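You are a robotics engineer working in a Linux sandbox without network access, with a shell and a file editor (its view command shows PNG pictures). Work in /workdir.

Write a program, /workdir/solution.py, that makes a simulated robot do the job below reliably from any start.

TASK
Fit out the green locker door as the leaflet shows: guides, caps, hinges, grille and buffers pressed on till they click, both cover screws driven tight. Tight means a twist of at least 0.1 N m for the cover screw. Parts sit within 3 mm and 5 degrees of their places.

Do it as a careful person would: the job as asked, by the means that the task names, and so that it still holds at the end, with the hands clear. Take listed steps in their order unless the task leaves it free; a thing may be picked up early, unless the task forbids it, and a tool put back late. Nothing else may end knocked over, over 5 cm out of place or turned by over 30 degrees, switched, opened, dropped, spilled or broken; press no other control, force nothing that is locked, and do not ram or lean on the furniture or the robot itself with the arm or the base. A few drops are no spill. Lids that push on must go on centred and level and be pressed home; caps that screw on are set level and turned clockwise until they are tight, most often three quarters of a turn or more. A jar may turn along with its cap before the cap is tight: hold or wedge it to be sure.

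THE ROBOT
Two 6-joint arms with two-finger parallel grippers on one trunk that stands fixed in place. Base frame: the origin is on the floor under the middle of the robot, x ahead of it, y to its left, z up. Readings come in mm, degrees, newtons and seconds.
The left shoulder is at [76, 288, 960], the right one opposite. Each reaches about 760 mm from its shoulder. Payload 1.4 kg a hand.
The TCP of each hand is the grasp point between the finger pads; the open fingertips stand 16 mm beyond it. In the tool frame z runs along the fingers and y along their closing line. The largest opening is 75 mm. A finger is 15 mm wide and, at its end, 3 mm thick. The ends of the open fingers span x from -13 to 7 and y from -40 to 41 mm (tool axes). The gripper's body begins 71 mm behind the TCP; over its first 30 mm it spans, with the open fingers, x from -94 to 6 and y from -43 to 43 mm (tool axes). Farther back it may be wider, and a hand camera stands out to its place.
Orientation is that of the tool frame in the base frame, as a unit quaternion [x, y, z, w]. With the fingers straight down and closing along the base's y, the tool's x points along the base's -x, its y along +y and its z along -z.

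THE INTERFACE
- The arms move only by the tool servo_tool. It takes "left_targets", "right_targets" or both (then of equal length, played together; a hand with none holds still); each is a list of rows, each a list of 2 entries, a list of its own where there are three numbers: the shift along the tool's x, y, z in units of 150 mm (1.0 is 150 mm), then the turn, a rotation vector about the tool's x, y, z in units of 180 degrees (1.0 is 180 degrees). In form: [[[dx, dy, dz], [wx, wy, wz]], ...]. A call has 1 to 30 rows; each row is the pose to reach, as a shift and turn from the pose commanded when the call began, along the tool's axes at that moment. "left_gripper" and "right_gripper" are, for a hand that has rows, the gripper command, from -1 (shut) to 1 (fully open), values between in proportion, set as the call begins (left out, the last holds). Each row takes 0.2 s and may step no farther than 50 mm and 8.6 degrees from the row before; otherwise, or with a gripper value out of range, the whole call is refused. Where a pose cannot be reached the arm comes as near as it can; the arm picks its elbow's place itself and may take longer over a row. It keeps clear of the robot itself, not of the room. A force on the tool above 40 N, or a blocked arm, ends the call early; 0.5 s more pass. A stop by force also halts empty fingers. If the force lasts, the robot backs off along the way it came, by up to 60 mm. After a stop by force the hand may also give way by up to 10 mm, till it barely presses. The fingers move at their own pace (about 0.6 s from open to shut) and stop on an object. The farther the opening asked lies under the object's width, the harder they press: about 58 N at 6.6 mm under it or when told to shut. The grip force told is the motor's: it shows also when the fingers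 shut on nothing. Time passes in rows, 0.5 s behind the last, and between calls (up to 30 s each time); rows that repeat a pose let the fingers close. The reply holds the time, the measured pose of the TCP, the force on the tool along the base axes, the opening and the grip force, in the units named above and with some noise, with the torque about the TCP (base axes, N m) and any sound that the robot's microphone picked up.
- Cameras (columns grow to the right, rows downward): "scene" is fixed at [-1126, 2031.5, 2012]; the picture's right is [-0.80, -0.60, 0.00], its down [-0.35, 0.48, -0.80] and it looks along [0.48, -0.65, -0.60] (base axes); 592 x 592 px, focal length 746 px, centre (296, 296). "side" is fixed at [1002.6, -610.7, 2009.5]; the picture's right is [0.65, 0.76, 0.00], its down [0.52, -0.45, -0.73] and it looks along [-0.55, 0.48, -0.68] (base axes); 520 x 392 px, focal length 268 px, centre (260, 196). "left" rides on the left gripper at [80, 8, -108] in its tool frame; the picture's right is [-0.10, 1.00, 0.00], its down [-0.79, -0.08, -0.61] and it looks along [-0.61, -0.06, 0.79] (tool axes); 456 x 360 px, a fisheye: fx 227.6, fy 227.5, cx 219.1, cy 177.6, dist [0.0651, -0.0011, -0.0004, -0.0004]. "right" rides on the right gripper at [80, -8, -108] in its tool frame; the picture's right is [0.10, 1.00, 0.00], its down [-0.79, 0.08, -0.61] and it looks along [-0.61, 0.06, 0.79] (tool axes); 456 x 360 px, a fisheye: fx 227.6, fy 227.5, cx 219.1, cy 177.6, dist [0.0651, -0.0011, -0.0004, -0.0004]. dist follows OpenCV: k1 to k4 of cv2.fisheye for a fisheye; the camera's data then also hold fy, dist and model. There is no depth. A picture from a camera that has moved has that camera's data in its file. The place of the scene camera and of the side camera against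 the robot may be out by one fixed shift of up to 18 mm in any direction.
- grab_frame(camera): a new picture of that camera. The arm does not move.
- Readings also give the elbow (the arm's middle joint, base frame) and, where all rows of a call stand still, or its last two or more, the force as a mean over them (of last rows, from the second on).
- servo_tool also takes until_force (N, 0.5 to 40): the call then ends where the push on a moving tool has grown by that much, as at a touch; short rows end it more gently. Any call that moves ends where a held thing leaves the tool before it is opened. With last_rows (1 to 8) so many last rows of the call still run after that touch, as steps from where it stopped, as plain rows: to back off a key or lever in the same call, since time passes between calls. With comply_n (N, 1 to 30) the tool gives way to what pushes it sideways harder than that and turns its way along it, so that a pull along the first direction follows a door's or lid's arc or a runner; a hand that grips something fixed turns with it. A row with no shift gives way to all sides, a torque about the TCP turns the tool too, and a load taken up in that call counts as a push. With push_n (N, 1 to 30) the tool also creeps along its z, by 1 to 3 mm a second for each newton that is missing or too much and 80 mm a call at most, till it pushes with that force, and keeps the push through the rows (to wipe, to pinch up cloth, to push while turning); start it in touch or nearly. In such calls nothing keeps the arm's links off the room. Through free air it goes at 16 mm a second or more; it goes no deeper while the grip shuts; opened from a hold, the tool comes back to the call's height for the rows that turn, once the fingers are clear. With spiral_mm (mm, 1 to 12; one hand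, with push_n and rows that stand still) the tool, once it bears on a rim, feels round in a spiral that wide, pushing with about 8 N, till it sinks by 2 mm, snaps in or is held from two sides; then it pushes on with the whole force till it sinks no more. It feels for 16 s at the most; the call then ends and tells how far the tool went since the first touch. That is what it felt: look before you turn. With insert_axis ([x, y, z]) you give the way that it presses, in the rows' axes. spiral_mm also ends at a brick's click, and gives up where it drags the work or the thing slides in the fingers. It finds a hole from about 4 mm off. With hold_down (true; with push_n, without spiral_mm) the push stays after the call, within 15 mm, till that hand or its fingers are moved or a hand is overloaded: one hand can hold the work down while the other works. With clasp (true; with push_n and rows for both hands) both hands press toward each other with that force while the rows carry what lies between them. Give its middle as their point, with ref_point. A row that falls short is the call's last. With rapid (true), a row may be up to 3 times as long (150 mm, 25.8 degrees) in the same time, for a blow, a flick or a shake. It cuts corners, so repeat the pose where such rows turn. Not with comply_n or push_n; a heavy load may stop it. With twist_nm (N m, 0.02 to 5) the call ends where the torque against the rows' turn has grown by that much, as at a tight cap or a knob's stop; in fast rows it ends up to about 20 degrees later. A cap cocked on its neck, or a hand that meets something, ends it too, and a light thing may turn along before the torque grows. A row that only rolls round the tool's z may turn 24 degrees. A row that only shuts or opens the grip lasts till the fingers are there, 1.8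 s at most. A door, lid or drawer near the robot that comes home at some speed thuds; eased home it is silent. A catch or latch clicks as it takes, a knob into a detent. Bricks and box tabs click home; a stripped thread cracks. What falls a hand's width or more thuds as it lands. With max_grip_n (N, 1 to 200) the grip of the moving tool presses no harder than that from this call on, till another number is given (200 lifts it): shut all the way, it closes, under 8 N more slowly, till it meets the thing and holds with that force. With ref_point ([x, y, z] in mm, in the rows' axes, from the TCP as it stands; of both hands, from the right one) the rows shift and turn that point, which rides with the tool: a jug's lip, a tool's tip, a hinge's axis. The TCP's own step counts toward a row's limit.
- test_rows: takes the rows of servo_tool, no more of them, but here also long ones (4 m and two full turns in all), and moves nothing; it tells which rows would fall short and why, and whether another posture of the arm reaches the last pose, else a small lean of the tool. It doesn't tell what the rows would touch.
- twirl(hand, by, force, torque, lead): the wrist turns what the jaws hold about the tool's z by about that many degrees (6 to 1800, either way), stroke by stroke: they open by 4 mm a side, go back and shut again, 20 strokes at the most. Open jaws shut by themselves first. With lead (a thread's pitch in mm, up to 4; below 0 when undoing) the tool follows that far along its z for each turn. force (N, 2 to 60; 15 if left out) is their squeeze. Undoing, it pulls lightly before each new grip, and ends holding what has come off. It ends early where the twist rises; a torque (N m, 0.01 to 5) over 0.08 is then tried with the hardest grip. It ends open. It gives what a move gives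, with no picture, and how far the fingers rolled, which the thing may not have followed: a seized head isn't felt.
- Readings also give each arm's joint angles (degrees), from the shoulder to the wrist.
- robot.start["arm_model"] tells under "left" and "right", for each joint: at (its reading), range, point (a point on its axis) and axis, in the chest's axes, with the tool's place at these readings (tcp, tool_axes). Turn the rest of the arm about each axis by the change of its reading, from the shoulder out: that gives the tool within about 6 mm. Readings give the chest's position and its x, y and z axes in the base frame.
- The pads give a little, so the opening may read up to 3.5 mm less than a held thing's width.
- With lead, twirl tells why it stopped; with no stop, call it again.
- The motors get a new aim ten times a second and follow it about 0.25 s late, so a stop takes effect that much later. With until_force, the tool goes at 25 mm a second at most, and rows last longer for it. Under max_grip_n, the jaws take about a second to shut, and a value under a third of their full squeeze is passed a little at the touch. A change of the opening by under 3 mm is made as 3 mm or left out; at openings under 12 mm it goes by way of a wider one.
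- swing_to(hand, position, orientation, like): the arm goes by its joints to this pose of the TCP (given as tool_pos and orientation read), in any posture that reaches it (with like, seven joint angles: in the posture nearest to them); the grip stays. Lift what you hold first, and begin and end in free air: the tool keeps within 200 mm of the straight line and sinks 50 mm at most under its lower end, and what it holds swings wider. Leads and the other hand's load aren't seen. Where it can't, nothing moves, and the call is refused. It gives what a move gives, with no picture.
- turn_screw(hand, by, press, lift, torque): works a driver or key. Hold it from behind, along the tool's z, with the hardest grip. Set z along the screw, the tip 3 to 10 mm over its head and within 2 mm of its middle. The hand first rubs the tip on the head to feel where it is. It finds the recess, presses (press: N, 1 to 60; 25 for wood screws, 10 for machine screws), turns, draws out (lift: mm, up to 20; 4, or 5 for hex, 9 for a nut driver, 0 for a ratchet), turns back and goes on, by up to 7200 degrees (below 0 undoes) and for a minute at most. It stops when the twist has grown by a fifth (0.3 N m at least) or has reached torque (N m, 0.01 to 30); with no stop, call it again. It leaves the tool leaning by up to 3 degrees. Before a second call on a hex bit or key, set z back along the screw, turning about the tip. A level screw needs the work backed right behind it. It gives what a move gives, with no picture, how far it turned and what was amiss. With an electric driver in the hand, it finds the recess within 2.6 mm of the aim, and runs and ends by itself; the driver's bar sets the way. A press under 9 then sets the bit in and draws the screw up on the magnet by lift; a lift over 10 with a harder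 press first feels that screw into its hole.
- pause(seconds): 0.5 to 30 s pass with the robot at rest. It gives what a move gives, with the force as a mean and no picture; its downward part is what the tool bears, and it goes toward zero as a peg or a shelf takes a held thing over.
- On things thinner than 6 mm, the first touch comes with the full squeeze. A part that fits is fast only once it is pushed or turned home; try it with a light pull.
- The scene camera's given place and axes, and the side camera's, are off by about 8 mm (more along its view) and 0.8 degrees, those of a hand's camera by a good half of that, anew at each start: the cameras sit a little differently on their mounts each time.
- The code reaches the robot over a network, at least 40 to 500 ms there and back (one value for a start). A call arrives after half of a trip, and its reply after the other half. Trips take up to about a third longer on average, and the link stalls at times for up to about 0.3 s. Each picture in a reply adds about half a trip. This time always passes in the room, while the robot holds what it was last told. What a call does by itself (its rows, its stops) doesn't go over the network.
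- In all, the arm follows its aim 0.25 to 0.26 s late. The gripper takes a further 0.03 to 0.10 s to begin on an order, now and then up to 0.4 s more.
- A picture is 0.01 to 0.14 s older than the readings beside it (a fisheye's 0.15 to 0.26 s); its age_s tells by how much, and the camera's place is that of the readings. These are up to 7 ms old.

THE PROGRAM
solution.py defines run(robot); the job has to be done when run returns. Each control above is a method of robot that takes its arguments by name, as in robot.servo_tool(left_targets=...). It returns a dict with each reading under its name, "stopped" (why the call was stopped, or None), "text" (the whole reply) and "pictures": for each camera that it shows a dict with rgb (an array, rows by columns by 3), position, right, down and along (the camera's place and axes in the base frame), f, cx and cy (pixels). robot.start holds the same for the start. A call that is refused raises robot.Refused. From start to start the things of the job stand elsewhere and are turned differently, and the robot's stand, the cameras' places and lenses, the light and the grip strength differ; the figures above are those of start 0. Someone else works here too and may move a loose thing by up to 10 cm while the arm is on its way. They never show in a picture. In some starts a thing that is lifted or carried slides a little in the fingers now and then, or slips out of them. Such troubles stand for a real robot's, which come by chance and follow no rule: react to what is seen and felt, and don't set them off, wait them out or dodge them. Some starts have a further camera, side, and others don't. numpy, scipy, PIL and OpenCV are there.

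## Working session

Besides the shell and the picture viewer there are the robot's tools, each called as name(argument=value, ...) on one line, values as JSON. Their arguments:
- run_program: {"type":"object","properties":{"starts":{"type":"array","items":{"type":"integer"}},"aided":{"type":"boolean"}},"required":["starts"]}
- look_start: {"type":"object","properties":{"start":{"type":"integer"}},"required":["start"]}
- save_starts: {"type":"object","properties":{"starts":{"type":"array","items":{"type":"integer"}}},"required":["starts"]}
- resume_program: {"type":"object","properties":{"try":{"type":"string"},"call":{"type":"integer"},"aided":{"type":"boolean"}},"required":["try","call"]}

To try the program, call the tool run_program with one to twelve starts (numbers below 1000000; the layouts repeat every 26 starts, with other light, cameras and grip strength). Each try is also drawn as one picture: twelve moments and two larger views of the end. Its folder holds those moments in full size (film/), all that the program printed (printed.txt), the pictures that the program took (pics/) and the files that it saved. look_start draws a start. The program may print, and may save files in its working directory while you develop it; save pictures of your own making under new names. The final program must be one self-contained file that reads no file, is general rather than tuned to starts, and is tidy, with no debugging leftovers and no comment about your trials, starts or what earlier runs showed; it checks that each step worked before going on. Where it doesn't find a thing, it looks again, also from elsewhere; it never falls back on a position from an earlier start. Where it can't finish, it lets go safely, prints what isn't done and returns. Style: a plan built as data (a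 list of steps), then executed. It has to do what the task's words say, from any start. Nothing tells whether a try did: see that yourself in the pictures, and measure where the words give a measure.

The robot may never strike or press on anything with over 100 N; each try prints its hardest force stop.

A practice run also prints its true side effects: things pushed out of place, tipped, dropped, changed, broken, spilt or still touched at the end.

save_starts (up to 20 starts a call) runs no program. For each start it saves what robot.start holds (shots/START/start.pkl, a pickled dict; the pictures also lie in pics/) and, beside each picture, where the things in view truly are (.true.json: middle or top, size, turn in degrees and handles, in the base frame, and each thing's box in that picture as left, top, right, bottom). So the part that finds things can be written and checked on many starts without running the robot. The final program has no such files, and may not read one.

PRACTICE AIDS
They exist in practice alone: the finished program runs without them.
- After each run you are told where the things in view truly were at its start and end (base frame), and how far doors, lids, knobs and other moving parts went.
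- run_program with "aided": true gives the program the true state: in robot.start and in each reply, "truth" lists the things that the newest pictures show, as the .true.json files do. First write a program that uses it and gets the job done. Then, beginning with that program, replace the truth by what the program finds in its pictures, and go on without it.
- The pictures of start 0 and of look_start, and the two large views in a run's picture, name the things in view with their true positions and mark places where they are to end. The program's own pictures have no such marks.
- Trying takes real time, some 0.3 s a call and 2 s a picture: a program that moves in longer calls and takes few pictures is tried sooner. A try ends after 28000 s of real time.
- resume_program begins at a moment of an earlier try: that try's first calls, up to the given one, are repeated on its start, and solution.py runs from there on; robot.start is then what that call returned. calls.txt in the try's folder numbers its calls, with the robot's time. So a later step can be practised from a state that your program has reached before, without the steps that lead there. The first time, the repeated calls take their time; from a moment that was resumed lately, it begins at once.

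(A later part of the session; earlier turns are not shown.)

```bash
cd /workdir; cat src/66_routes.py
```

```text
# ---------------------------------------------------------------- grips and routes

ROLL = 5
RELEASE = 3.5
EASY_REACH = 645
TIP_POINTS = GRIPPERS["left"][1].solids[0].edge_points(5) * (1, 1.15, 1) + 2 * Z
HEEL = Solid([(x, y, z) for x, z in ((-48, -29.5), (-58, -39), (-94, -49), (-94, -68), (-48, -68)) for y in (0, 21)])
SHANK_POINTS = np.concatenate([solid.edge_points(12) for solid in (*GRIPPERS["left"][1].solids[1:3], HEEL)])
BODY_POINTS = np.concatenate([box((-94, 6), span(45), (-101, -68.5)).edge_points(16),
                              box((74, 96), span(19), (-126, -104)).edge_points(10)])


def finger_points(points, *gaps):
    """Points of one finger, on both fingers at these openings."""
    return np.concatenate([(points + Y * np.asarray(gap)[..., None, None] / 2) * (1, side, 1) for gap in gaps for side in BOTH], -2)


class Grips:
    """The ways to hold a kind of part, as poses of the tool in its frame. The pinch lies at one of several places on the pads."""

    def __init__(self, kind):
        rolls = np.array([frame(turn=Y * angle) for angle in range(0, 360, ROLL)])
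        ways = [(pinch, side, pad) for pinch in kind.pinches for side in BOTH for pad in pinch.pads]
        poses, costs = [], []
        for pinch, side, (x, z, cost) in ways:
            poses.append(frame(pinch.centre, turn_onto(Y, side * pinch.axis)) @ rolls @ frame((-x, 0, -z)))
            fingers = carry(poses[-1], finger_points(np.r_[TIP_POINTS, SHANK_POINTS], pinch.width + 1.5))
            room = np.minimum(kind.model.distance(fingers).min(1), kind.model.distance(carry(poses[-1], BODY_POINTS)).min(1) - 3)
            deeper = carry(poses[-1], finger_points(TIP_POINTS + 2.5 * Z, pinch.width + 1.5))
            foot_hidden = (poses[-1][:, :3, 3] * poses[-1][:, :3, 0]).sum(1) > 30
            costs.append(np.where(room > 0, pinch.cost + cost + 0.5 * (kind.model.distance(deeper).min(1) < 0) + 0.4 * foot_hidden, np.inf))
        self.poses, self.costs = np.concatenate(poses), np.concatenate(costs)
        self.axes = np.repeat([pinch.axis for pinch, _, _ in ways], len(rolls), 0)
        self.widths = np.repeat([pinch.width for pinch, _, _ in ways], len(rolls))
        self.ways = ways  #DBG


grips_of = functools.cache(Grips)


class Room:
    """The space that some bodies on the furniture leave for a hand, and the hand's poses that have led to mishaps."""

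    def __init__(self, bodies, shunned=None):
        self.exact, self.shunned = copy.deepcopy(GROUND), [] if shunned is None else shunned
        for body in bodies:
            self.exact.add(*body)
        self.close, self.tight, self.loose = (self.exact.grown(margin) for margin in (1, 2, 5))

    def for_tips(self, tools, *gaps, reliefs=None):
        """How far the fingertips could sink from these poses, with a narrow and with a wide berth."""
        tips = carry(tools, finger_points(TIP_POINTS, *gaps).astype(np.float32))
        return [relief.clearance(tips) for relief in reliefs or (self.tight, self.loose)]

    def for_rest(self, tools, gap):
        """How far the rest of the hand could sink."""
        return np.minimum(*(self.loose.clearance(carry(tools, points.astype(np.float32)))
                            for points in (finger_points(SHANK_POINTS, gap), BODY_POINTS)))

    def cost(self, tools, width):
        opened = min(width + 2 * RELEASE, WIDEST)
        (tips, berth), rest = self.for_tips(tools, width, opened), self.for_rest(tools, opened)
        cost = 0.6 * ramp(tips, 3, -0.5) ** 2 + 0.3 * (berth < -1) + 0.6 * ramp(rest, 12, 2) ** 2
        return np.where((tips > -0.5) & (rest > 2), cost + self.wariness(tools), np.inf)

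    def wariness(self, tools):
        return sum(np.exp(-(((tools - pose) / (0.3, 0.3, 0.3, 15)) ** 2).sum((-2, -1))) for pose in self.shunned)

    def opening(self, tool, width):
        """The widest of some openings around this width for which the fingertips have room."""
        openings = [min(width + 2 * slack, WIDEST) for slack in (8, 6, RELEASE)]
        room = [min(self.for_tips(tool, width, (width + each) / 2, each)[0], self.for_rest(tool, each), 1) for each in openings]
        return next(each for each, clear in zip(openings, room) if clear >= room[-1] - 0.3)

    def free_spots(self, width, highest, count=18):
        """Places on the board, or as high up as the door's floor, with this much bare ground around them, the roomiest first."""
        grid = level_grid(BOARD.low, BOARD.high, 4, 0)
        heights = self.tight.at(grid)
        bare = (cv2.morphologyEx(heights, cv2.MORPH_GRADIENT, np.ones((3, 3))) < 0.5) & (heights > -1) & (heights < highest + 0.2)
        room = cv2.distanceTransform(np.pad(bare, 1).astype(np.uint8), cv2.DIST_L2, 5)[1:-1, 1:-1] * 4 + 4
        spots = []
        while len(spots) < count and room.max() > width:
            spots.append(grid[np.unravel_index(room.argmax(), room.shape)])
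            room[np.linalg.norm(grid - spots[-1], axis=-1) < 65] = 0
        return spots


def ramp(values, start, end):
    return np.clip((values - start) / (end - start), 0, 1)


def reach_cost(arm, tools):
    """How awkward it is for the arm to come down on these poses."""
    above = tools.copy()
    above[:, 2, 3] += 30
    margin = np.minimum(arm.reach(tools)[1], arm.reach(above)[1] + 0.5)
    return np.where(margin > 1, 0.6 * ramp(margin, 12, 1) ** 2, np.inf)


@dataclass
class Holds:
    """Ways to have a part in a hand at some places: which place, which arm and grip, the tool's pose and the cost."""
    places: np.ndarray
    holds: np.ndarray
    tools: np.ndarray
    costs: np.ndarray

    @staticmethod
    def joined(many):
        return Holds(*map(np.concatenate, zip(*(vars(each).values() for each in many))))

    def only(self, chosen):
        return Holds(*(values[chosen] for values in vars(self).values()))


def rolled(holds, steps):
    """The holds that are turned by so many steps about the closing line."""
    return holds + (holds + steps) % (360 // ROLL) - holds % (360 // ROLL)


def cheapest(keys, costs, size):
    best = np.full(size, np.inf)
    np.minimum.at(best, keys, costs)
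    return best


def holds_at(kind, poses, arms, room, slant, counted=0):
    """The holds of a part at these poses, with the closing line no steeper than the slant."""
    grips, poses = grips_of(kind), np.reshape(poses, (-1, 1, 4, 4))
    batch = max(1, 400000 // (len(kind.symmetry) * len(grips.poses)))
    if len(poses) > batch:
        return Holds.joined([holds_at(kind, poses[k:k + batch], arms, room, slant, k) for k in range(0, len(poses), batch)])
    if kind.symmetry is ROUND:
        spins = np.arctan2(poses[:, 0, 2, 1], poses[:, 0, 2, 0]) + np.pi / 2
        poses = poses @ np.reshape([frame(turn=Z * np.degrees(spin)) for spin in spins], poses.shape)
    poses = (poses @ np.array(kind.symmetry)).reshape(-1, 4, 4).astype(np.float32)
    upward, slopes = (poses[:, 2, :3] @ grips.poses[:, :3, k].T.astype(np.float32) for k in (2, 1))
    needed = (np.arange(len(poses)) % len(kind.symmetry) == 0)[:, None] | (grips.axes[:, 2] == 0)
    rows, picks = np.nonzero((upward < -0.55) & (np.abs(slopes) < np.sin(np.radians(slant))) & np.isfinite(grips.costs) & needed)
    tools = poses[rows] @ grips.poses[picks].astype(np.float32)
    corners = carry(tools, np.array([(6.3, 0, 16.7), (-5.5, 0, 16.7), (96, 0, -104), (-94, 0, -49)], np.float32))
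    likely = np.flatnonzero(GROUND.clearance(corners) > -4)
    costs = np.full((len(arms), len(tools)), np.inf)
    costs[:, likely] = [reach_cost(arm, tools[likely]) for arm in arms]
    for width in np.unique(grips.widths):
        mine = np.flatnonzero(np.isfinite(costs).any(0) & (grips.widths[picks] == width))
        for some in np.array_split(mine, 1 + len(mine) // 500):
            costs[:, some] += room.cost(tools[some], width)
    costs += grips.costs[picks] + 0.25 * (upward[rows, picks] + 1) + 1.5 * np.abs(slopes[rows, picks])
    hands, chosen = np.nonzero(np.isfinite(costs))
    return Holds(counted + rows[chosen] // len(kind.symmetry), hands * len(grips.poses) + picks[chosen], tools[chosen], costs[hands, chosen])


class Routes:
    """The cheapest ways to bring a part from any hold to one of its goals, with put-downs on the way where they help."""

    LEG = 1.2

    def __init__(self, kind, goals, arms, room, highest=FLOOR, pressed=False):
        self.kind, self.arms, self.room, self.highest, self.grips = kind, arms, room, highest, grips_of(kind)
        self.size = len(arms) * len(self.grips.poses)
        self.stops, self.spots, self.drops, self.rests = None, [], {}, None
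        self.ends = holds_at(kind, [pose for pose, _ in goals], arms, room, 45)
        self.ends.costs += np.array([cost for _, cost in goals])[self.ends.places] + (2.5 if pressed else 0.4) * (strut(self.ends.tools) / 45) ** 2
        self.to_go = cheapest(self.ends.holds, self.ends.costs, self.size)

    def allow_stops(self):
        """Let the routes take in put-downs, in which the part may be let go with a tilt that it will lose."""
        kind, poses, steadiness = self.kind, [], []
        width = min(kind.model.radius, kind.girth / 2 + 12)
        self.spots = self.room.free_spots(width, self.highest) or self.room.free_spots(width / 2, self.highest)
        for spot in self.spots:
            for rest, steady in kind.rests:
                for pose in kind.headings(rest, 15) if steady > 10 else ():
                    pose = shifted(pose, spot + Z * self.room.exact.at(spot))
                    points = carry(pose, kind.filling[::7])
                    if np.ptp(self.room.loose.at(points)) < 0.5 and np.ptp(self.room.exact.at(points)) < 0.5:
                        poses.append(pose)
                        steadiness.append(steady)
        stops = self.stops = holds_at(kind, poses, self.arms, self.room, 37 if kind.name == "hinge" else 12)
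        steady, direct = np.array(steadiness), self.to_go
        tipping = {tilt: np.where(steady / 2 > abs(tilt) * ROLL * (1 + (steady < 15)), (1.5 + 10 * abs(tilt)) / steady, np.inf) for tilt in range(-3, 4)}
        for _ in range(5):
            onward = cheapest(stops.places, stops.costs + self.to_go[stops.holds], len(poses))
            self.drops = {tilt: self.LEG + cost + onward for tilt, cost in tipping.items()}
            self.to_go = np.min([direct] + [cheapest(stops.holds, stops.costs + costs[stops.places], self.size)[rolled(np.arange(self.size), tilt)]
                                            for tilt, costs in self.drops.items()], 0)
        self.rests = np.reshape(poses, (-1, 4, 4)), onward

    def best_pick(self, pose):
        """The cost of the best route from this pose, its first hold and the tool's pose for that."""
        picks = holds_at(self.kind, [pose], self.arms, self.room, 37)
        if not len(picks.costs):
            return np.inf, None, None
        if self.stops is None and (picks.costs + self.to_go[picks.holds]).min() > self.LEG + 0.8:
            self.allow_stops()
        costs = picks.costs + self.to_go[picks.holds]
        return costs.min(), picks.holds[costs.argmin()], squared(picks.tools[costs.argmin()])

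    def best_place(self, hold):
        """Where a part in this hold goes next: its pose, and the number of the goal, or None for a put-down."""
        offers = [(self.ends.costs[k], self.ends, k) for k in np.flatnonzero(self.ends.holds == hold)]
        offers += [(self.stops.costs[k] + costs[self.stops.places[k]], self.stops, k)
                   for tilt, costs in self.drops.items() for k in np.flatnonzero(self.stops.holds == rolled(hold, tilt))]
        cost, each, k = min(offers, key=first, default=(np.inf, None, None))
        if np.isinf(cost):
            return None, None
        return squared(each.tools[k]) @ inverse(self.grips.poses[hold % len(self.grips.poses)]), each.places[k] if each is self.ends else None

    def onward_costs(self, poses):
        """The cost of going on after a part is let go in these poses, all over one spot."""
        rests, onward = self.rests
        near = np.linalg.norm(carry(rests, self.kind.centre[None])[:, 0, :2] - carry(poses[0], self.kind.centre)[:2], axis=1) < 5
        turns = (rests[near, None] @ np.array(self.kind.symmetry))[..., :3, :3]
        angles = np.degrees(np.arccos(np.clip((np.einsum("pij,rsij->prs", poses[:, :3, :3], turns).max(2) - 1) / 2, -1, 1)))
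        return np.min(onward[near] + angles / 15, axis=1, initial=10)

    def any_place(self, arm):
        """A pose on free ground in which the hand can leave its load, however it holds it, and from which a route goes on."""
        if self.stops is None:
            self.allow_stops()
        load, kind, room, offers = arm.load, self.kind, self.room, []
        floors = np.array([(rest @ turn)[2, :3] for rest, steadiness in kind.rests for turn in kind.symmetry if steadiness > -1])
        for lean, spot in itertools.product(range(-35, 51, 5), self.spots):
            poses = np.array([frame(turn=leaning(heading, lean)) @ load.pose for heading in range(-150, 151, 15)])
            poses[:, :3, 3] += spot - carry(poses, kind.centre[None])[:, 0]
            points = carry(poses, kind.skin[::3])
            poses[:, 2, 3] -= room.exact.clearance(points)
            tools = poses @ inverse(load.pose)
            drops = np.maximum(0, 0.5 - room.for_tips(tools, load.width, load.width + 2 * RELEASE)[0])
            tools[:, 2, 3] += drops
            tilt = np.degrees(np.arccos(np.clip(floors @ poses[0, 2, :3], -1, 1).max()))
            costs = (reach_cost(arm, tools) + room.cost(tools, load.width) + np.ptp(room.loose.at(points), axis=1)
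                     + drops / 3 + tilt / 25 + abs(lean - 5) / 100 + 0.7 * self.onward_costs(poses))
            offers.append((costs.min(), tools[costs.argmin()] @ load.pose))
        cost, pose = min(offers, key=first, default=(np.inf, None))
        log(" any place %.1f" % cost)  #DBG
        if np.isinf(cost):
            raise Trouble(f"there is no room to lay the {kind.name} down")
        return pose


def on_pads(points, inset):
    """Which points, in the tool's frame, lie between the pads by at least the inset."""
    x, z = points[..., 0], points[..., 2]
    return (x < 6.3 - inset) & (z < 16 - inset) & (z > -12) & (x - z > -21.5 + 1.4 * inset)


def rough_grips(part, arms, room, bias=0):
    """Grips that need not fit a part's faces, for getting it out of a tight place: cost, arm, tool's pose and opening.

    With a bias, one finger comes down close along the part, to get between it and a wall."""
    kind = part.kind
    points = carry(part.pose, kind.filling[np.random.default_rng(0).permutation(len(kind.filling))[:900]]).astype(np.float32)
    found = []
    for heading in range(0, 360, 12):
        ahead, leans = rot(heading * Z)[:, 0], np.array(list(itertools.product(range(-40, 53, 6), range(-28, 29, 7))))
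        turns = np.array([frame(turn=rot(heading * Z) @ rot(roll * X) @ leaning(0, pitch)) for pitch, roll in leans], np.float32)
        for along in np.linspace(-1, 1, 7) * min(0.7 * kind.model.radius, 14):
            tools, middle = turns.copy(), part.centre + along * ahead
            near = points[np.abs((points - middle) @ ahead) < 9]
            if len(near) < 20:
                continue
            tools[:, :3, 3] = middle - tools[:, :3, :3] @ (0, 0, 12)
            across = (near - tools[:, None, :3, 3]) @ tools[:, :3, 1:2]
            tools[:, :3, 3] += tools[:, :3, 1] * ((across.max(1) + across.min(1)) / 2 + bias)
            gaps = np.ptp(across, axis=1)[:, 0] + 6
            sinks = np.minimum(room.for_tips(tools, gaps - 8, gaps, reliefs=[room.exact if bias else room.close])[0] - 0.8, room.for_rest(tools, gaps) - 2)
            tools[:, 2, 3] -= np.minimum(sinks, 3)
            reaches = np.array([reach_cost(arm, tools) for arm in arms])
            for k in np.flatnonzero(np.isfinite(reaches).any(0) & (gaps < WIDEST)):
                local = carry(inverse(tools[k]), points)
                held, around = local[on_pads(local, 1)], local[on_pads(local, -2.5)]
                if len(held) < 15:
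                    continue
                sides = [held[side * held[:, 1] > (side * held[:, 1]).max() - 0.7] for side in BOTH]
                line = sides[0].mean(0) - sides[1].mean(0)
                wedge = max((side * around[:, 1]).max() - (side * held[:, 1]).max() for side in BOTH)
                spare = gaps[k] / 2 - np.abs(around[:, 1]).max()
                cost = (angle_between(line, Y) / 25) ** 2 + (wedge / 1.3) ** 2 + 8 / np.sqrt(len(held)) + abs(leans[k, 1]) / 50 + abs(along) / 30
                if spare + 0.7 * abs(bias) > 1.5 and line[1] > 3:
                    found.append((cost + reaches[:, k].min() + room.wariness(tools[k]), arms[reaches[:, k].argmin()], squared(tools[k]), gaps[k]))
    found = sorted(found, key=first)[:150]
    return sorted(((cost + 0.5 * sum(tips < 0 for tips in room.for_tips(tool, gap, gap + 3)), arm, tool, gap)
                   for cost, arm, tool, gap in found), key=first)


def remoteness(arms, spot):
    """How far a spot lies beyond the easy reach of both arms."""
    return min(np.linalg.norm(arm.outward(spot)) for arm in arms) - EASY_REACH


def easing_shifts(part, arms, room):
    """Free ways along the ground to where a part would be nearer or less hemmed in, each with what it gains."""
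    points, berths = carry(part.pose, part.kind.skin), [room.exact.grown(margin) for margin in (3, 6, 9, 12)]

    def hardship(shift):
        hemmed = sum(np.mean(berth.at(points + shift) > points[:, 2].min() + 3) for berth in berths)
        return max(remoteness(arms, part.centre + shift), 0) / 20 + hemmed + np.linalg.norm(shift) / 250

    for heading in range(0, 360, 20):
        way = rot(heading * Z)[:, 0]
        free = [way * length for length in (10, 25, 60, 120) if GROUND.at(part.centre + way * (length + 14)) >= TABLE
                and room.exact.clearance(points + np.linspace(way * 4, way * length, 12)[:, None]).min() > -2]
        if free:
            shift = min(free, key=hardship)
            yield hardship(0 * Z) - hardship(shift), shift


def shoves(part, arms, room, shifts):
    """Ways to make one of these shifts with the shut fingertips: cost, arm, tool's first pose, its stroke, and whether it wipes over the top."""
    points, found = carry(part.pose, part.kind.skin) - part.centre, []
    top, crowded = points[points[:, 2] > points[:, 2].max() - 0.5].mean(0) * (1, 1, 0), copy.deepcopy(room.close)
    crowded.add(*part.body)
    for (gain, shift), arm in itertools.product(shifts, arms):
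        way, outward = unit(shift), unit(arm.outward(part.centre))
        angles = np.mgrid[-45:46:15, 0:61:4, -90:91:15].reshape(3, -1).T
        turns = turn_onto(X, outward) @ Rotation.from_euler("ZYZ", angles * (1, -1, 1), degrees=True).as_matrix() @ DOWN
        starts = [(((points @ way).min() - gap) * way + beyond * outward, shift + (gap - 3) * way, gap / 40 - beyond / 15)
                  for gap, beyond in itertools.product((5, 9, 13), (0, 4))]
        for spot, stroke, cost in starts + [(top, 12 * way, 0)]:
            tools = np.tile(np.eye(4), (len(turns), 1, 1))
            tools[:, :3, :3] = turns
            tools[:, :3, 3] = part.centre + spot + (points[:, 2].min() + 4) * Z - turns @ (0.4, 0, 15.5)
            near = np.flatnonzero(arm.reach(tools)[1] > 1)[::1 + 4 * (remoteness([arm], part.centre) < 0)]
            if gain <= 0 or not len(near):
                continue
            tools = tools[near]
            later = [frame(stroke * share) @ tools for share in (0, 0.3, 0.6, 1)]
            rise = np.maximum(2 - np.min([room.for_rest(each, 0) for each in later], 0), 1 - room.for_tips(later[-1], 0, reliefs=[room.close])[0])
            start = np.maximum(rise, 1 - room.for_tips(tools, 0, reliefs=[crowded])[0])
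            tools[:, 2, 3] += start
            lifted = (room.for_tips(tools, 0, reliefs=[room.close])[0] < 1.1) & (start > rise + 2)
            costs = (np.maximum(reach_cost(arm, tools), reach_cost(arm, frame(stroke) @ tools)) + room.wariness(tools) - gain + cost
                     + 3 * (np.maximum(rise, 0) / np.ptp(points[:, 2])) ** 2 + np.clip((start - rise) / 2, 0, 1) + (start - rise) / 12
                     + 1.5 * lifted + np.abs(angles[near]) @ (1 / 300, 1 / 200, 1 / 400))
            best = costs.argmin()
            found.append((costs[best], arm, tools[best], stroke, start[best] > rise[best] + 2))
    return sorted((each for each in found if np.isfinite(each[0])), key=first)
```

```bash
cd /workdir; cat src/50_arm.py; cat dev/ff.py; cat dev/wrap_drop.py; cat dev/wrap.py
```

```text
# ---------------------------------------------------------------- the arms

FRICTION = np.array([0.04, 0.25, 0.08, 0.45, 0.38, 0.5])
BACKLASH = np.array([0.16, 0.05, 0.03, 0.04, 0.08, 0.08])
STICKINESS = np.array([0.3, 0.6, 0.3, 2.5, 2.5, 0.8])
STIFFNESS = np.array([76, 76, 76, 3, 3, 3.0])
BEARING = (0.15, 0.3, 0.45, 0.6, 0.72, 0.84, 0.93, 1, 1, 1, 1, 0.75, 0.5, 0.25, 0, 0, 0)
JOINT_SCATTER = np.array([0.1, 0.05, 0.05, 0.08, 0.12, 0.12])
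POSE_SCATTER = np.diag([0.4, 0.4, 0.4, 0.1, 0.1, 0.1]) ** 2
ERROR_SPREADS = np.r_[1, 1.5, 1.5, 3, 2, 2.5, 2, 2, 3, 0.5, 0.7, 0.4, 15, 15, 15, 0.6, 1, 2, 0.04, 0.1, 0.3, 1, [0.4] * 6]
WIDEST = 75.0
TOUCH = 13.0
STRUT = unit((44, 0, 240))
LEVEL = np.array([1, 1, 0, 0, 0, 1])


class Trouble(Exception):
    """The job cannot go on."""


class Mishap(Trouble):
    """A move did not go as it should, and may be tried again."""


class Arm:
    """An arm with its hand. It learns from the hand's pictures where it truly stands in the kit's frame."""

    def __init__(self, robot, hand):
        self.robot, self.hand = robot, hand
        self.base = np.eye(4)
        self.errors, self.doubt = np.zeros(len(ERROR_SPREADS)), np.diag(ERROR_SPREADS ** 2)
        self.sightings = []
        self.drag, self.slack, self.residue = np.zeros(6), np.zeros(6), np.zeros(6)
        self.joints = joint_angles(hand, robot.start)
        self.read(robot.start)
        picture = robot.start["pictures"][hand]
        self.lens = Lens(picture)
        self.mount = inverse(self.read_pose) @ camera_pose(picture)
        self.cast = np.array([0, -0.06, 4.8], np.float32)
        self.load, self.parked, self.clicked = None, False, False

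    def read(self, reply):
        self.reply = reply
        self.gap = reply[f"{self.hand}_finger_gap"]
        self.force = np.array(reply[f"{self.hand}_contact_force"])
        self.read_pose = frame(reply[f"{self.hand}_tool_pos"],
                               Rotation.from_quat(reply[f"{self.hand}_orientation"]).as_matrix())
        joints = joint_angles(self.hand, reply)
        tool, points, axes = forward(self.hand, joints)
        slopes = jacobian(tool, points, axes)[:3]
        joints += slopes.T @ np.linalg.solve(slopes @ slopes.T + 0.5 * np.eye(3), self.read_pose[:3, 3] - tool[:3, 3])
        self.slack = np.clip(self.slack - (joints - self.joints), -BACKLASH, BACKLASH)
        self.residue = self.residue * np.exp(-np.abs(joints - self.joints).max() / 60)
        self.joints = joints

    def predict(self, joints, slack):
        """The true pose of the hand at these joint readings, and its slopes by the errors of the arm."""
        zero, mount, base, sag, play = np.split(self.errors, (6, 12, 18, 22))
        torques = gravity_torques(*forward(self.hand, joints))
        tool, points, axes = forward(self.hand, joints + zero + np.r_[0, sag, 0] * torques + (1 + play) * slack)
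        stand = nudged(self.base, base, carry(self.base, shoulder(self.hand)))
        pose = stand @ tool @ frame(mount[:3], mount[3:])
        slopes = jacobian(pose, carry(stand, points), axes @ stand[:3, :3].T)
        return pose, np.c_[slopes, lever(np.zeros(3), pose[:3, :3]), lever(pose[:3, 3] - carry(stand, shoulder(self.hand))),
                           (slopes * torques)[:, 1:5], slopes * slack]

    @property
    def pose(self):
        return nudged(self.predict(self.joints, self.slack)[0], self.residue)

    def uncertainty(self):
        slopes = self.predict(self.joints, self.slack)[1]
        return slopes @ self.doubt @ slopes.T + scatter(slopes)

    def learn(self, pose, information):
        """Take in a pose of the hand that a picture gave, with what the picture alone says about it."""
        slopes = self.predict(self.joints, self.slack)[1]
        weight = np.linalg.inv(np.eye(6) + information @ scatter(slopes)) @ information
        pull = np.linalg.solve(self.uncertainty(), offset(pose, self.pose))
        measured = nudged(pose, np.linalg.solve(information + 1e-2 * np.eye(6), pull))
        self.sightings = self.sightings[:16] + self.sightings[16:][-30:] + [(self.joints, self.slack, measured, weight)]
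        for _ in range(3 if len(self.sightings) < 4 else 1):
            total, push = np.diag(ERROR_SPREADS ** -2.0), -self.errors / ERROR_SPREADS ** 2
            for joints, slack, seen, trust in self.sightings:
                expected, slopes = self.predict(joints, slack)
                miss = offset(seen, expected)
                trust = trust / (1 + miss @ trust @ miss / 40 * (len(self.sightings) >= 4))
                total, push = total + slopes.T @ trust @ slopes, push + slopes.T @ trust @ miss
            self.doubt = np.linalg.inv(total)
            self.errors = self.errors + self.doubt @ push
        expected, slopes = self.predict(self.joints, self.slack)
        loose = JOINT_SCATTER ** 2 * (slopes[:, :6].T @ np.linalg.solve(scatter(slopes), offset(pose, expected)))
        self.slack = np.clip(self.slack + loose, -BACKLASH, BACKLASH)
        self.residue = offset(pose, self.predict(self.joints, self.slack)[0])

    def forget(self, joints):
        self.sightings = [sighting for sighting in self.sightings if sighting[0] is not joints]

    def outward(self, spot):
        """The level way from the arm's upright axis to a spot."""
        return (spot - carry(self.base, shoulder(self.hand) + 60 * X) - self.errors[12:15]) * (1, 1, 0)

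    def reach(self, poses):
        """Joint readings for these true poses, roughly, and how far inside the arm's range they lie."""
        zero, mount, base, sag, _ = np.split(self.errors, (6, 12, 18, 22))
        stand = nudged(self.base, base, carry(self.base, shoulder(self.hand)))
        return solve(self.hand, inverse(stand) @ poses @ inverse(frame(mount[:3], mount[3:])),
                     zero + np.r_[0, sag, 0] * [0, 13, 6.5, 0.5, 0, 0])

    def joints_for(self, pose):
        """The joint readings that bring the hand from where it is to this true pose."""
        aim = pose
        for _ in range(2):
            joints = self.reach(aim)[0]
            aim = nudged(aim, offset(pose, nudged(self.predict(joints, self.slack)[0], self.residue)))
        joints = self.reach(aim)[0]
        slack = np.clip(self.slack - (joints - self.joints) * 2, -BACKLASH, BACKLASH)
        return joints - (slack - self.slack) * (1 + self.errors[22:])

    def call(self, rows, opening=None, **options):
        """Move through these poses, given from the present one. False if a push or a twist was stopped."""
        if opening is not None:
            options[f"{self.hand}_gripper"] = float(np.clip(2 * opening / WIDEST - 1, -1, 1))
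        rows = [[(row[:3, 3] / 150).tolist(), (rotvec(row) / 180).tolist()] for row in rows]
        try:
            self.read(self.robot.servo_tool(**{f"{self.hand}_targets": rows}, **options))
        except self.robot.Refused as refusal:
            raise Mishap(str(refusal)) from refusal
        trace(self, rows, options)  #DBG
        self.parked, self.clicked = False, self.clicked or "snap" in self.reply["text"].partition("heard:")[2]
        if self.reply["stopped"] and not options.keys() & {"twist_nm", "push_n"}:
            raise Mishap(self.reply["stopped"])
        return not self.reply["stopped"]

    def follow(self, path, still=1, **options):
        """Go through these joint readings, one to a row, leading each joint by its friction."""
        for first in range(0, len(path), 24):
            aim, last, rows = forward(self.hand, self.joints + FRICTION * self.drag)[0], self.joints, [np.eye(4)]
            for joints in path[first:first + 24]:
                self.drag, last = np.clip(self.drag + (joints - last) / 0.08, -1, 1), joints
                rows.append(inverse(aim) @ forward(self.hand, joints + FRICTION * self.drag)[0])
            steps = [blend(a, b, k / n) for a, b in itertools.pairwise(rows)
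                     for n in [rows_between(a, b, 49, 8.4)] for k in range(1, n + 1)]
            steps += steps[-1:] * still * (first + 24 >= len(path))
            if not self.call(steps[:30], **options):
                return False
        return True

    def glide(self, pose, speed=60, **options):
        """Go along a straight line to a true pose, at about this many mm a second."""
        start = self.pose
        shares = eased(rows_between(start, pose, speed / 5, min(5, speed / 15)))
        return self.follow([self.joints_for(blend(start, pose, share)) for share in shares], **options)

    def rise(self, shift):
        """Get clear of what was touched. The arm's springs may take up much of the first move."""
        goal = shifted(self.pose, shift)
        for _ in range(3):
            if offset(goal, self.pose)[2] > 6:
                self.glide(goal, 40, still=3)

    def swing(self, *stops, **options):
        """Go by the joints through these readings."""
        path = []
        for start, end in itertools.pairwise((self.joints, *stops)):
            poses = [forward(self.hand, joints)[0] for joints in np.linspace(start, end, 9)]
            rows = max(rows_between(a, b, 38 / 8, 6.5 / 8) for a, b in itertools.pairwise(poses))
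            path += [start + (end - start) * share for share in eased(rows)]
        return self.follow(path, **options)

    def creep(self, aim, shift=(0, 0, 0), span=40):
        """Take one small step: on by this shift, and part of the way to the aim that the last step missed.

        The sticky wrist joints are spared, unless a miss in heading matters for a load of this span."""
        weights = np.r_[1, 1, 1, 0.7, 0.7, np.radians(span)]
        slopes = self.predict(self.joints, self.slack)[1][:, :6] * weights[:, None]
        step = 0.7 * np.linalg.solve(slopes.T @ slopes + np.diag(STICKINESS ** 2), slopes.T @ (weights * offset(aim, self.pose)))
        step += self.reach(shifted(aim, shift))[0] - self.reach(aim)[0]
        step -= (np.clip(self.slack - 2 * step, -BACKLASH, BACKLASH) - self.slack) * (1 + self.errors[22:])
        step[2] = max(step[2], min(0, ELBOW_STRAIGHT + LEAST_BEND - 1 - self.joints[2]))
        self.drag = np.clip(self.drag + step / FRICTION, -1, 1)
        row = inverse(forward(self.hand, self.joints)[0]) @ forward(self.hand, self.joints + step)[0]
        count = rows_between(np.eye(4), row, 6, 3)
        self.call([blend(np.eye(4), row, (k + 1) / count) for k in range(count)])

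    def ease_to(self, aim, span=40, up=Z):
        """Come down on a pose in small steps, each of which corrects the last. Gives the height at which it ends."""
        height = offset(self.pose, aim)[:3] @ up
        for above, below in itertools.pairwise(np.linspace(height, 0, int(abs(height) / 1.6) + 2)):
            if self.force[2] < TOUCH:
                self.creep(shifted(aim, above * up), (below - above) * up, span)
        for _ in range(3):
            if self.force[2] < TOUCH and np.linalg.norm(offset(self.pose, aim)[:3] * (1, 1, 0.6)) > 0.9:
                self.creep(aim, span=span)
        log("   eased", offset(self.pose, aim), "TOUCH" * int(self.force[2] >= TOUCH))  #DBG
        return offset(self.pose, aim)[2]

    def wait(self, rows=1, **options):
        return self.call([np.eye(4)] * rows, **options)

    def downward(self, force):
        """The options that make a move press straight down with this force."""
        return {"push_n": float(force), "insert_axis": (-self.pose[2, :3]).tolist()}

    def push(self, force, rows=8, **options):
        return self.wait(rows, **self.downward(min(force, 33 * np.cos(np.radians(strut(self.pose))))), **options)

    def bear(self, force, point):
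        """Press straight down at a point of the tool's frame, and let up again.

        Each joint's spring is wound up by its own share of the load, so that the soft wrist neither gives way nor slides."""
        tool, points, axes = forward(self.hand, self.joints)
        wound = -force * jacobian(tool @ frame(point), points, axes)[2] / STIFFNESS
        with contextlib.suppress(Mishap):
            self.call([inverse(tool) @ forward(self.hand, self.joints + share * wound)[0] for share in BEARING])

    def wipe(self, goal):
        """Slide the hand to a pose while it presses lightly, asking for more till the soft wrist has truly followed."""
        start, asked, gain = self.pose, np.zeros(6), 1.0
        for _ in range(9 + rows_between(start, goal, 7, 90)):
            before, step = self.pose, offset(goal, self.pose) * LEVEL
            if within(step, 0.8, 1.5) or step[:2] @ offset(goal, start)[:2] < 0:
                break
            step[:2] *= min(gain, 7 / (np.linalg.norm(step[:2]) + 1e-6))
            self.glide(nudged(before, step), 10, still=2, **self.downward(2))
            followed = offset(self.pose, before)[:2] @ step[:2] > 0.4 * step[:2] @ step[:2]
            asked, gain = asked + step, 1.0 if followed else 1.7 * gain
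        log("   wiped", offset(goal, start), offset(self.pose, start), asked)  #DBG
        excess = (asked - offset(self.pose, start)) * LEVEL
        if not within(excess, 4, 4):
            self.glide(nudged(self.pose, -0.6 * excess), 25, **self.downward(2))


def strut(tools):
    """The slant of the line from the soft wrist to the fingertips. A hand that presses down pushes along it."""
    return np.degrees(np.arccos(-tools[..., 2, :3] @ STRUT))


def scatter(slopes):
    return POSE_SCATTER + slopes[:, :6] * JOINT_SCATTER ** 2 @ slopes[:, :6].T


def rows_between(a, b, shift, turn):
    step = offset(b, a)
    return max(1, int(np.ceil(max(np.linalg.norm(step[:3]) / shift, np.linalg.norm(step[3:]) / turn))))


def eased(rows):
    """Shares of a way, row by row, with no step longer than one of so many even ones; it starts and ends softly."""
    steps = np.r_[[0.5] * (rows > 2), np.ones(rows - (rows > 1)), [0.5, 0.15] if rows > 1 else []]
    return np.cumsum(steps) / steps.sum()


def camera_pose(picture):
    return squared(frame(picture["position"], np.array([picture["right"], picture["down"], picture["along"]]).T))
from sv import *
import time
lib.log=lambda *a,**k:0
ims=[]
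for tag in sys.argv[1:]:
    f,name,lost,views,low,high,plain=load(tag)
    ev=[f.evidence(v) for v in views];t=time.time()
    p=find_fallen(lost,ev)
    print(tag,name,len(views),lost.centre.round(),p and (p.centre.round(),p.info,round(p.plainness,2),p.pose[2,:3].round(2)),'%.0fs'%(time.time()-t),flush=True)
    vs=[e.view for e in best_views(ev,(p or lost).centre[None],2)]
    ims+=[pic(v,[p.body] if p else [],tag) for v in vs]
mont(ims,'/workdir/v/a.png',4,1)
import sys; sys.path.insert(0,'/workdir/dev')
import lib,dbg,numpy as np
def run(robot):
    seed=int(abs(robot.start['left_orientation'][0]*1e3+robot.start['left_tool_pos'][0]*10+robot.start['right_tool_pos'][1]*1000))
    rng=np.random.default_rng(seed)
    steps=[10,18]+[int(rng.choice(c)) for c in ([1,2,3,4,5],[7,8],[11,19,21],[15,16])]
    dbg.log('drops',steps);dbg.force_drops(steps,seed);dbg.CAP[0]=3200
    dbg.dev_run(robot,steps=[0,1,2,3,4,5,6,7,8,9,10,11,15,16,18,19,21])
import sys; sys.path.insert(0,'/workdir/dev')
import lib,dbg
def run(robot):
    dbg.dev_run(robot)
```

```bash
cd /workdir; cat src/25_kinds.py; cat dev/sv.py; ls runs | tail -30
```

```text
# ---------------------------------------------------------------- kinds of parts

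ROUND = [frame(turn=Z * angle) for angle in range(0, 360, 15)]
HALF_TURN = ROUND[::12]


class Pinch(NamedTuple):
    """A point between the pads, their closing line, the width there, a cost, and where on the pads (x, z, cost) it may lie."""
    centre: tuple
    axis: np.ndarray
    width: float
    cost: float
    pads: tuple = ((0, 2, 0), (0, 7, 0.05), (0, 10.5, 0.15), (0, 13, 0.35), (3.5, 13, 0.55), (-3, 13, 0.55))


class Kind:
    """A kind of part: its shape, its main paint, the turns that leave it as it was, where it can be pinched and how far it gives there.

    A long one has eyes that go over pins."""

    def __init__(self, name, paint, symmetry=ROUND[:1], pinches=(), give=0.8, eyes=()):
        self.name, self.model, self.paint, self.symmetry, self.give = name, SHAPES[name], paint, symmetry, give
        self.pinches = [Pinch(*pinch) for pinch in pinches]
        self.cell, self.girth = float(np.clip(self.model.radius / 20, 1.5, 4)), np.median(self.model.high - self.model.low)
        self.filling = self.model.filling(0.7 * self.cell)
        self.centre, self.bulk, self.tumbles = self.filling.mean(0), ConvexHull(self.model.corners).area, bool(pinches)
        self.skin = np.concatenate([solid.edge_points(8) for solid in self.model.solids])
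        self.eyes = np.reshape(eyes, (-1, 3))
        self.feet = self.eyes if len(eyes) > 1 else self.centre[None]
        self.faint, self.big = paint == "steel" and self.model.radius < 15, self.model.radius > 30

    def apart(self, a, b):
        """The least step between two poses of such a part, about its centre."""
        steps = [offset(a @ turn @ frame(self.centre), b @ frame(self.centre)) for turn in self.symmetry]
        step = min(steps, key=lambda step: np.linalg.norm(step[3:]))
        if self.symmetry is ROUND:
            step[3:] = rotvec(turn_onto(b[:3, 2], a[:3, 2]))
        return step

    def rests(self):
        """The poses in which it lies still with its centre over the origin, each with the tilt that would tip it."""
        if not self.tumbles:
            return [(frame(-self.centre * (1, 1, 0) - self.model.low[2] * Z), 90)]
        found, corners = [], self.model.corners - self.centre
        if self.symmetry is ROUND:
            sides = np.array(list(itertools.product(BOTH, BOTH)))
            corners = np.array([(*side * np.hypot(x, y).round(2), z) for x, y, z in self.model.corners for side in sides]) - self.centre * Z
        for *down, height in np.unique(np.round(ConvexHull(corners).equations, 4), axis=0) * (1, 1, 1, -1):
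            pose = frame(height * Z, turn_onto(down, -Z))
            points = carry(pose, corners)
            inset = cv2.pointPolygonTest(cv2.convexHull(points[points[:, 2] < 0.1, :2].astype(np.float32)), (0, 0), True)
            found.append((pose @ frame(-self.centre), np.degrees(np.arctan2(inset, height))))
        rests = []
        for pose, steadiness in sorted(found, key=lambda rest: -rest[1]):
            if steadiness > -4 and all(angle_between(pose[2, :3], (other @ turn)[2, :3]) > 30
                                      for other, _ in rests for turn in self.symmetry):
                rests.append((pose, steadiness))
        return rests

    def twins(self, pose):
        """The poses in which it would look much the same."""
        poses = [pose]
        for axis in (Z, X, Y):
            other = pose @ nudged(np.eye(4), np.r_[0, 0, 0, 180 * axis], self.model.middle)
            if self.tumbles and all(np.linalg.norm(self.apart(other, each)[3:]) > 10 for each in poses):
                poses.append(other)
        return poses[1:]

    def headings(self, rest, step):
        """The rest turned about the upright in steps of about so many degrees, but for turns that change nothing."""
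        same = sum(angle_between(rest[2, :3], (rest @ turn)[2, :3]) < 1 for turn in self.symmetry)
        return [frame(turn=Z * angle) @ rest for angle in np.linspace(0, 360 / same, max(1, round(360 / same / step)), False)]


KINDS = {kind.name: kind for kind in (
    Kind("lock case", "steel", pinches=[((0, y, 8), X, 50, abs(y) / 60) for y in (0, 18, -18)]),
    Kind("barrel", "brass", pinches=[((0, 0, 19), X, 15.2, 0), ((0, 0, 12), X, 15.2, 0), ((0, 5.4, 19), Y, 26.1, 0.15),
                                     ((0, 0, 12.7), Z, 25.7, 0.2)]),
    Kind("follower", "brass", HALF_TURN, [((0, 0, 23), Y, 8, 0), ((0, 0, 9), Y, 15, 0.1), ((0, 0, 20.5), X, 35, 0.4)]),
    Kind("dead bolt", "slate", pinches=[((-8, 0, 18), Y, 11.6, 0), ((-8, 0, 18), X, 13.3, 0.05), ((0, 0, 6.5), Y, 14, 0.1),
                                        ((0, 0, 5.5), X, 38, 0.2), ((-8, 0, 11.7), Z, 23.5, 0.2)]),
    Kind("rod guide", "white", HALF_TURN, [((0, 0, 13), X, 26, 0), ((0, 0, 19), X, 26, 0), ((0, 0, 11), Y, 15.6, 0.1)]),
    Kind("latch rod", "steel", [np.eye(4), frame(4 * Z, 180 * Y)],
         [((0, y, 4.3), X, 10, abs(y - 75) / 150) for y in (35, 50, 85, 100)], eyes=[(0, 0, 2)]),
    Kind("lock cover", "green", HALF_TURN, [((0, y, 25), X, 56, abs(y) / 80) for y in (0, 22, -22)]),
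    Kind("cover screw", "steel", ROUND, [((0, 0, 15.7), X, 10.5, 0), ((0, 0, 7), X, 6, 0.3)]),
    Kind("grille", "cream", HALF_TURN, [((0, y, 13.5), X, 35.6, abs(y) / 60) for y in (0, 18, -18)]),
    Kind("hinge", "steel", pinches=[((14.5, 0, 19.5), Y, 58, 0), ((14.5, 0, 19.5), X, 12.6, 0.3),
                                    *[((14.5, 0, 19.5), rot(-slant * Y) @ X, 12.6, 0.45) for slant in (24, 36)],
                                    ((-2, 0, 1.7), Y, 52, 1.0, [(5.2, 15.2, 0)])]),
    Kind("stiffener", "steel", HALF_TURN, [((0, y, 13), X, 25.6, abs(y) / 80) for y in (0, 25, -25)],
         eyes=[(0, 142 * s, 2) for s in BOTH]),
    Kind("push cap", "rubber", ROUND, [((0, 0, 10.5), X, 15.8, 0), ((0, 0, 9.6), Z, 19.3, 0.3)]),
    Kind("buffer", "red", ROUND, [((0, 0, 11), X, 14, 0), ((0, 0, 15), X, 14, 0.05), ((0, 0, 11), Z, 22, 0.1)], 3.5),
    Kind("screwdriver", "amber"),
    Kind("leaflet", "print"),
)}
import sys,pickle,glob,cv2,numpy as np,lib,dbg
from lib import *
from mont import mont
from shape import overlay
def load(tag):
    r,k=tag.split(':')
    f,(name,lost,views,low,high,plain),n=pickle.load(open(glob.glob('/workdir/runs/*_start%s/search%02d.pkl'%(r,int(k)))[-1],'rb'))
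    return f,name,lost,views,low,high,plain
def pic(v,bodies=(),text=''):
    if bodies:
        eye=inverse(v.camera);im=overlay(v.lens,v.rgb.astype(np.float32),[(m,eye@T) for m,T in bodies],((0,0),(456,360)),1,[0],gamma=.9)
    else: im=v.rgb[::-1,::-1,::-1].copy()
    im=im[70:].copy();cv2.putText(im,text,(2,14),0,.5,(0,255,255),1);return im
if __name__=='__main__':
    ims=[]
    for tag in sys.argv[1:]:
        f,name,lost,views,low,high,plain=load(tag)
        ims+=[pic(v,text='%s %s'%(tag,name)) for v in views[-3:]]
    mont(ims,'/workdir/v/a.png',3,1)
042_start149
042_start151
042_start88
043_start127
043_start149
044_start127
044_start149
045_start149
046_start105
046_start108
046_start111
046_start112
046_start116
046_start175
046_start93
046_start98
047_start113
047_start119
047_start124
047_start126
047_start131
047_start137
047_start138
048_start182
048_start184
048_start187
048_start189
048_start191
048_start195
048_start199
```

```bash
cd /workdir; cat dev/dbg.py; cat dev/t.sh; cat dev/h.py; cat dev/build.py
```

```text
import numpy as np,time
np.set_printoptions(precision=1,suppress=True,linewidth=200)
LOG=None;T0=time.time()
SKIP=('left_','right_','chest','head','time_s','left joints','right joints')
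def log(*a,**k):
    global LOG
    if LOG is None: LOG=open('trace.txt','w')
    print(*a,file=LOG,flush=True,**k)
def extra(r): return ' | '.join(l for l in r['text'].split('\n') if l and not l.startswith(SKIP+('stop',)))
def trace(arm,rows,options):
    r=arm.reply;h=arm.hand
    log('%6.1f'%r['time_s'],h[0],len(rows),{k.split('_',1)[1] if k.startswith(h) else k:np.round(v,2).tolist() for k,v in options.items() if k!='insert_axis'},arm.pose[:3,3],'F',arm.force,'Mz',r[h+'_ft_torque'][2],'gap',arm.gap,r[h+'_grip_force'],(r['stopped'] or '')[:110],extra(r))
N=[0]
def show(bench,view,part,tag):
    import cv2,lib,os
    from shape import overlay
    os.makedirs('o',exist_ok=True);N[0]+=1
    eye=lib.inverse(view.camera);c=view.project(part.centre);h=max(28,min(150,part.kind.model.radius*1.3*228/np.linalg.norm(view.camera[:3,3]-part.centre)))
    B=[part.body]+lib.FURNITURE+lib.gripper_bodies(view.arm.hand,view.pose,view.gap)+[p.body for p in bench.parts if p.fitted and p.kind is not part.kind]
    im=overlay(view.lens,view.image(1).astype(np.float32),[(m,eye@T) for m,T in B],(c-h,c+h),max(1,int(round(130/h))),[0,1],gamma=.9)
    cv2.putText(im,'%d %s'%(N[0],tag),(2,12),0,.45,(0,255,255),1)
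    cv2.imwrite('o/%03d%s.png'%(N[0],tag),im);log('   pic',N[0],'call',getattr(bench.robot,'n',0))
def describe(R,hold,tool):
    if hold is None: return ''
    G=len(R.grips.poses);g=hold%G;W=R.grips.ways[g//72]
    return '%s p%d pad%d pitch%d sl%d'%('lr'[hold//G],[p is W[0] for p in R.kind.pinches].index(True),list(W[0].pads).index(W[2]),np.degrees(np.arctan2(-tool[2,0],-tool[2,2])),np.degrees(np.arcsin(tool[2,1])))
CAP=[4600]
class Overtime(Exception): pass
class Counted:
    def __init__(s,robot,n=0): s.r=robot;s.n=n;s.start=robot.start;s.Refused=robot.Refused;s.truth={}
    def __getattr__(s,k):
        f=getattr(s.r,k)
        def g(**kw):
            r=f(**kw);s.n+=1
            if r.get('time_s',0)>CAP[0]: CAP[0]+=200;raise Overtime()
            return r
        return g
def kind_named(n):
    import lib;return lib.KINDS[n]
def save(f,name,k):
    import pickle,copyreg,lib
    copyreg.pickle(lib.Kind,lambda k:(kind_named,(k.name,)))
    R=f.robot;T=[a.lens.tables for a in f.arms];f.robot=None
    for a in f.arms: a.robot=None;a.lens.tables={}
    pickle.dump((f,k,R.n),open(name,'wb'));f.robot=R
    for a,t in zip(f.arms,T): a.robot=R;a.lens.tables=t
def dev_run(robot,steps=None,resume=None,goon=True,patch=None):
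    import lib,pickle,traceback
    if resume:
        f,k0,n=pickle.load(open(resume,'rb'));f.robot=R=Counted(robot,n)
        for a in f.arms: a.robot=R;a.read(robot.start)
        if patch: k0=patch(f) or k0
    else:
        R=Counted(robot);f=lib.Fitter(R);k0=0;f.survey()
        log('# surveyed',len(f.parts),'real %.0f cpu %.0f'%(time.time()-T0,time.process_time()),hwm())
    bad=[]
    for k,st in enumerate(lib.PLAN):
        if k<k0 or (steps is not None and k not in steps): continue
        STEP[0]=k;save(f,'state%02d.pkl'%k,k);log('# %d %s %s call %d real %.0f cpu %.0f'%(k,st.action,st.name,R.n,time.time()-T0,time.process_time()),hwm())
        try: f.persist(getattr(f,st.action),st)
        except Exception as e:
            log('# FAILED',traceback.format_exc() if not isinstance(e,lib.Trouble) else e);bad.append('%d %s'%(k,e))
            try: f.finish()
            except Exception: log(traceback.format_exc())
            if not goon or len(bad)>3 or isinstance(e,Overtime): break
    f.finish();save(f,'state99.pkl',99);log('# end real %.0f cpu %.0f'%(time.time()-T0,time.process_time()),hwm());print('failed:',bad)
K=[0]
def keep(f,*what):
    import pickle,copyreg,lib
    if not KEEP[0]: return
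    K[0]+=1;save(f,'search%02d.pkl'%K[0],what);log('  keep',K[0],what[0])
KEEP=[False]
def force_drops(steps,seed):
    """Open the fingers part way through the first long carry of these steps."""
    import lib
    rng=np.random.default_rng(seed);call=lib.Arm.call;KEEP[0]=True
    def dropping(arm,rows,opening=None,**o):
        if arm.load and STEP[0] in steps and len(rows)>=9 and np.linalg.norm(rows[-1][:3,3])>70 and not o:
            steps.remove(STEP[0]);n=int(len(rows)*rng.uniform(.45,.9))
            call(arm,rows[:n]);log('  DROP',arm.load.part.kind.name,arm.pose[:3,3]);call(arm,[np.eye(4)]*4,min(75,arm.gap+25));call(arm,[rows[n-1]@lib.inverse(rows[n-1])]*4,0)
            raise lib.Mishap('forced drop')
        return call(arm,rows,opening,**o)
    lib.Arm.call=dropping
STEP=[-1]
# t.sh RUNDIR FROM TO : the steps' log without the routine lines
sed -n "/^# ${2:-0} /,/^# ${3:-end} /p" /workdir/runs/$1*/trace.txt | grep -v -E -e "^ *[0-9.]+ [lr] [0-9]+ \{(.gripper.: -?[0-9.]+)?\} .*[0-9] +$" -e '   way [0-9]+ 0$' -e '      rough' ${X:+-e "$X"} | sed -e 's/  */ /g' -e 's/\[ /[/g' -e "s/'//g" -e 's/stopped in row [0-9]* ([a-z]* hand): //' -e 's/; the commanded pose is now.* the [a-z]* tool went/ went/' -e 's/ Mz [-0-9.]* gap \([0-9.]*\) [0-9.]*/ g\1/' -e 's/np.float64//g' -e 's/push_n: //' -e 's/ call [0-9]*$//' | uniq | awk '/^ pic/{printf " p%s",$2;next}{printf "\n%s",substr($0,1,'${W:-150}')}'
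import sys,re,glob
# per step: list of heights after each push(1) and inspect results
for run in sys.argv[1:]:
  for d in sorted(glob.glob('/workdir/runs/%s*'%run)):
    print('==',d[-12:])
    L=open(d+'/trace.txt').read().split('\n');out='';prev=''
    for l in L:
        if l.startswith('# '): out+='\n'+' '.join(l.split()[1:5]).replace(' fit','').replace(' call','')+':'
        elif l.startswith('  height') and "'push_n': 1.0" in prev:
            v=[float(x) for x in re.findall(r'-?[\d.]+',l)];out+=' (%.0f,%.0f|%.1f)'%tuple(v[:3])
        elif l.startswith('  inspect'):
            v=[float(x) for x in re.findall(r'-?[\d.]+',l.split('[')[1].split(']')[0])];out+=' %s z%.1f'%(l.split()[1][0],v[2])
        elif 'snap' in l: out+=' snap'
        elif 'spiral' in l: out+=' S'
        elif 'MISHAP' in l: out+=' M'
        elif l.startswith('  press'): out+=' P'
        prev=l
    print('\n'.join(x[:150] for x in out.split('\n') if not x.endswith(':') and x))
import glob,sys,re
def build(final=False):
    text=''.join(open(f).read() for f in sorted(glob.glob('/workdir/src/[0-9]*.py')))
    if final: text=''.join(l for l in text.splitlines(True) if '#DBG' not in l)
    return text
if __name__=='__main__':
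    open('/workdir/dev/lib.py','w').write(build())
    if 'dbg' in sys.argv: open('/workdir/solution.py','w').write(build())
    if 'final' in sys.argv: open('/workdir/solution.py','w').write(build(True))
```

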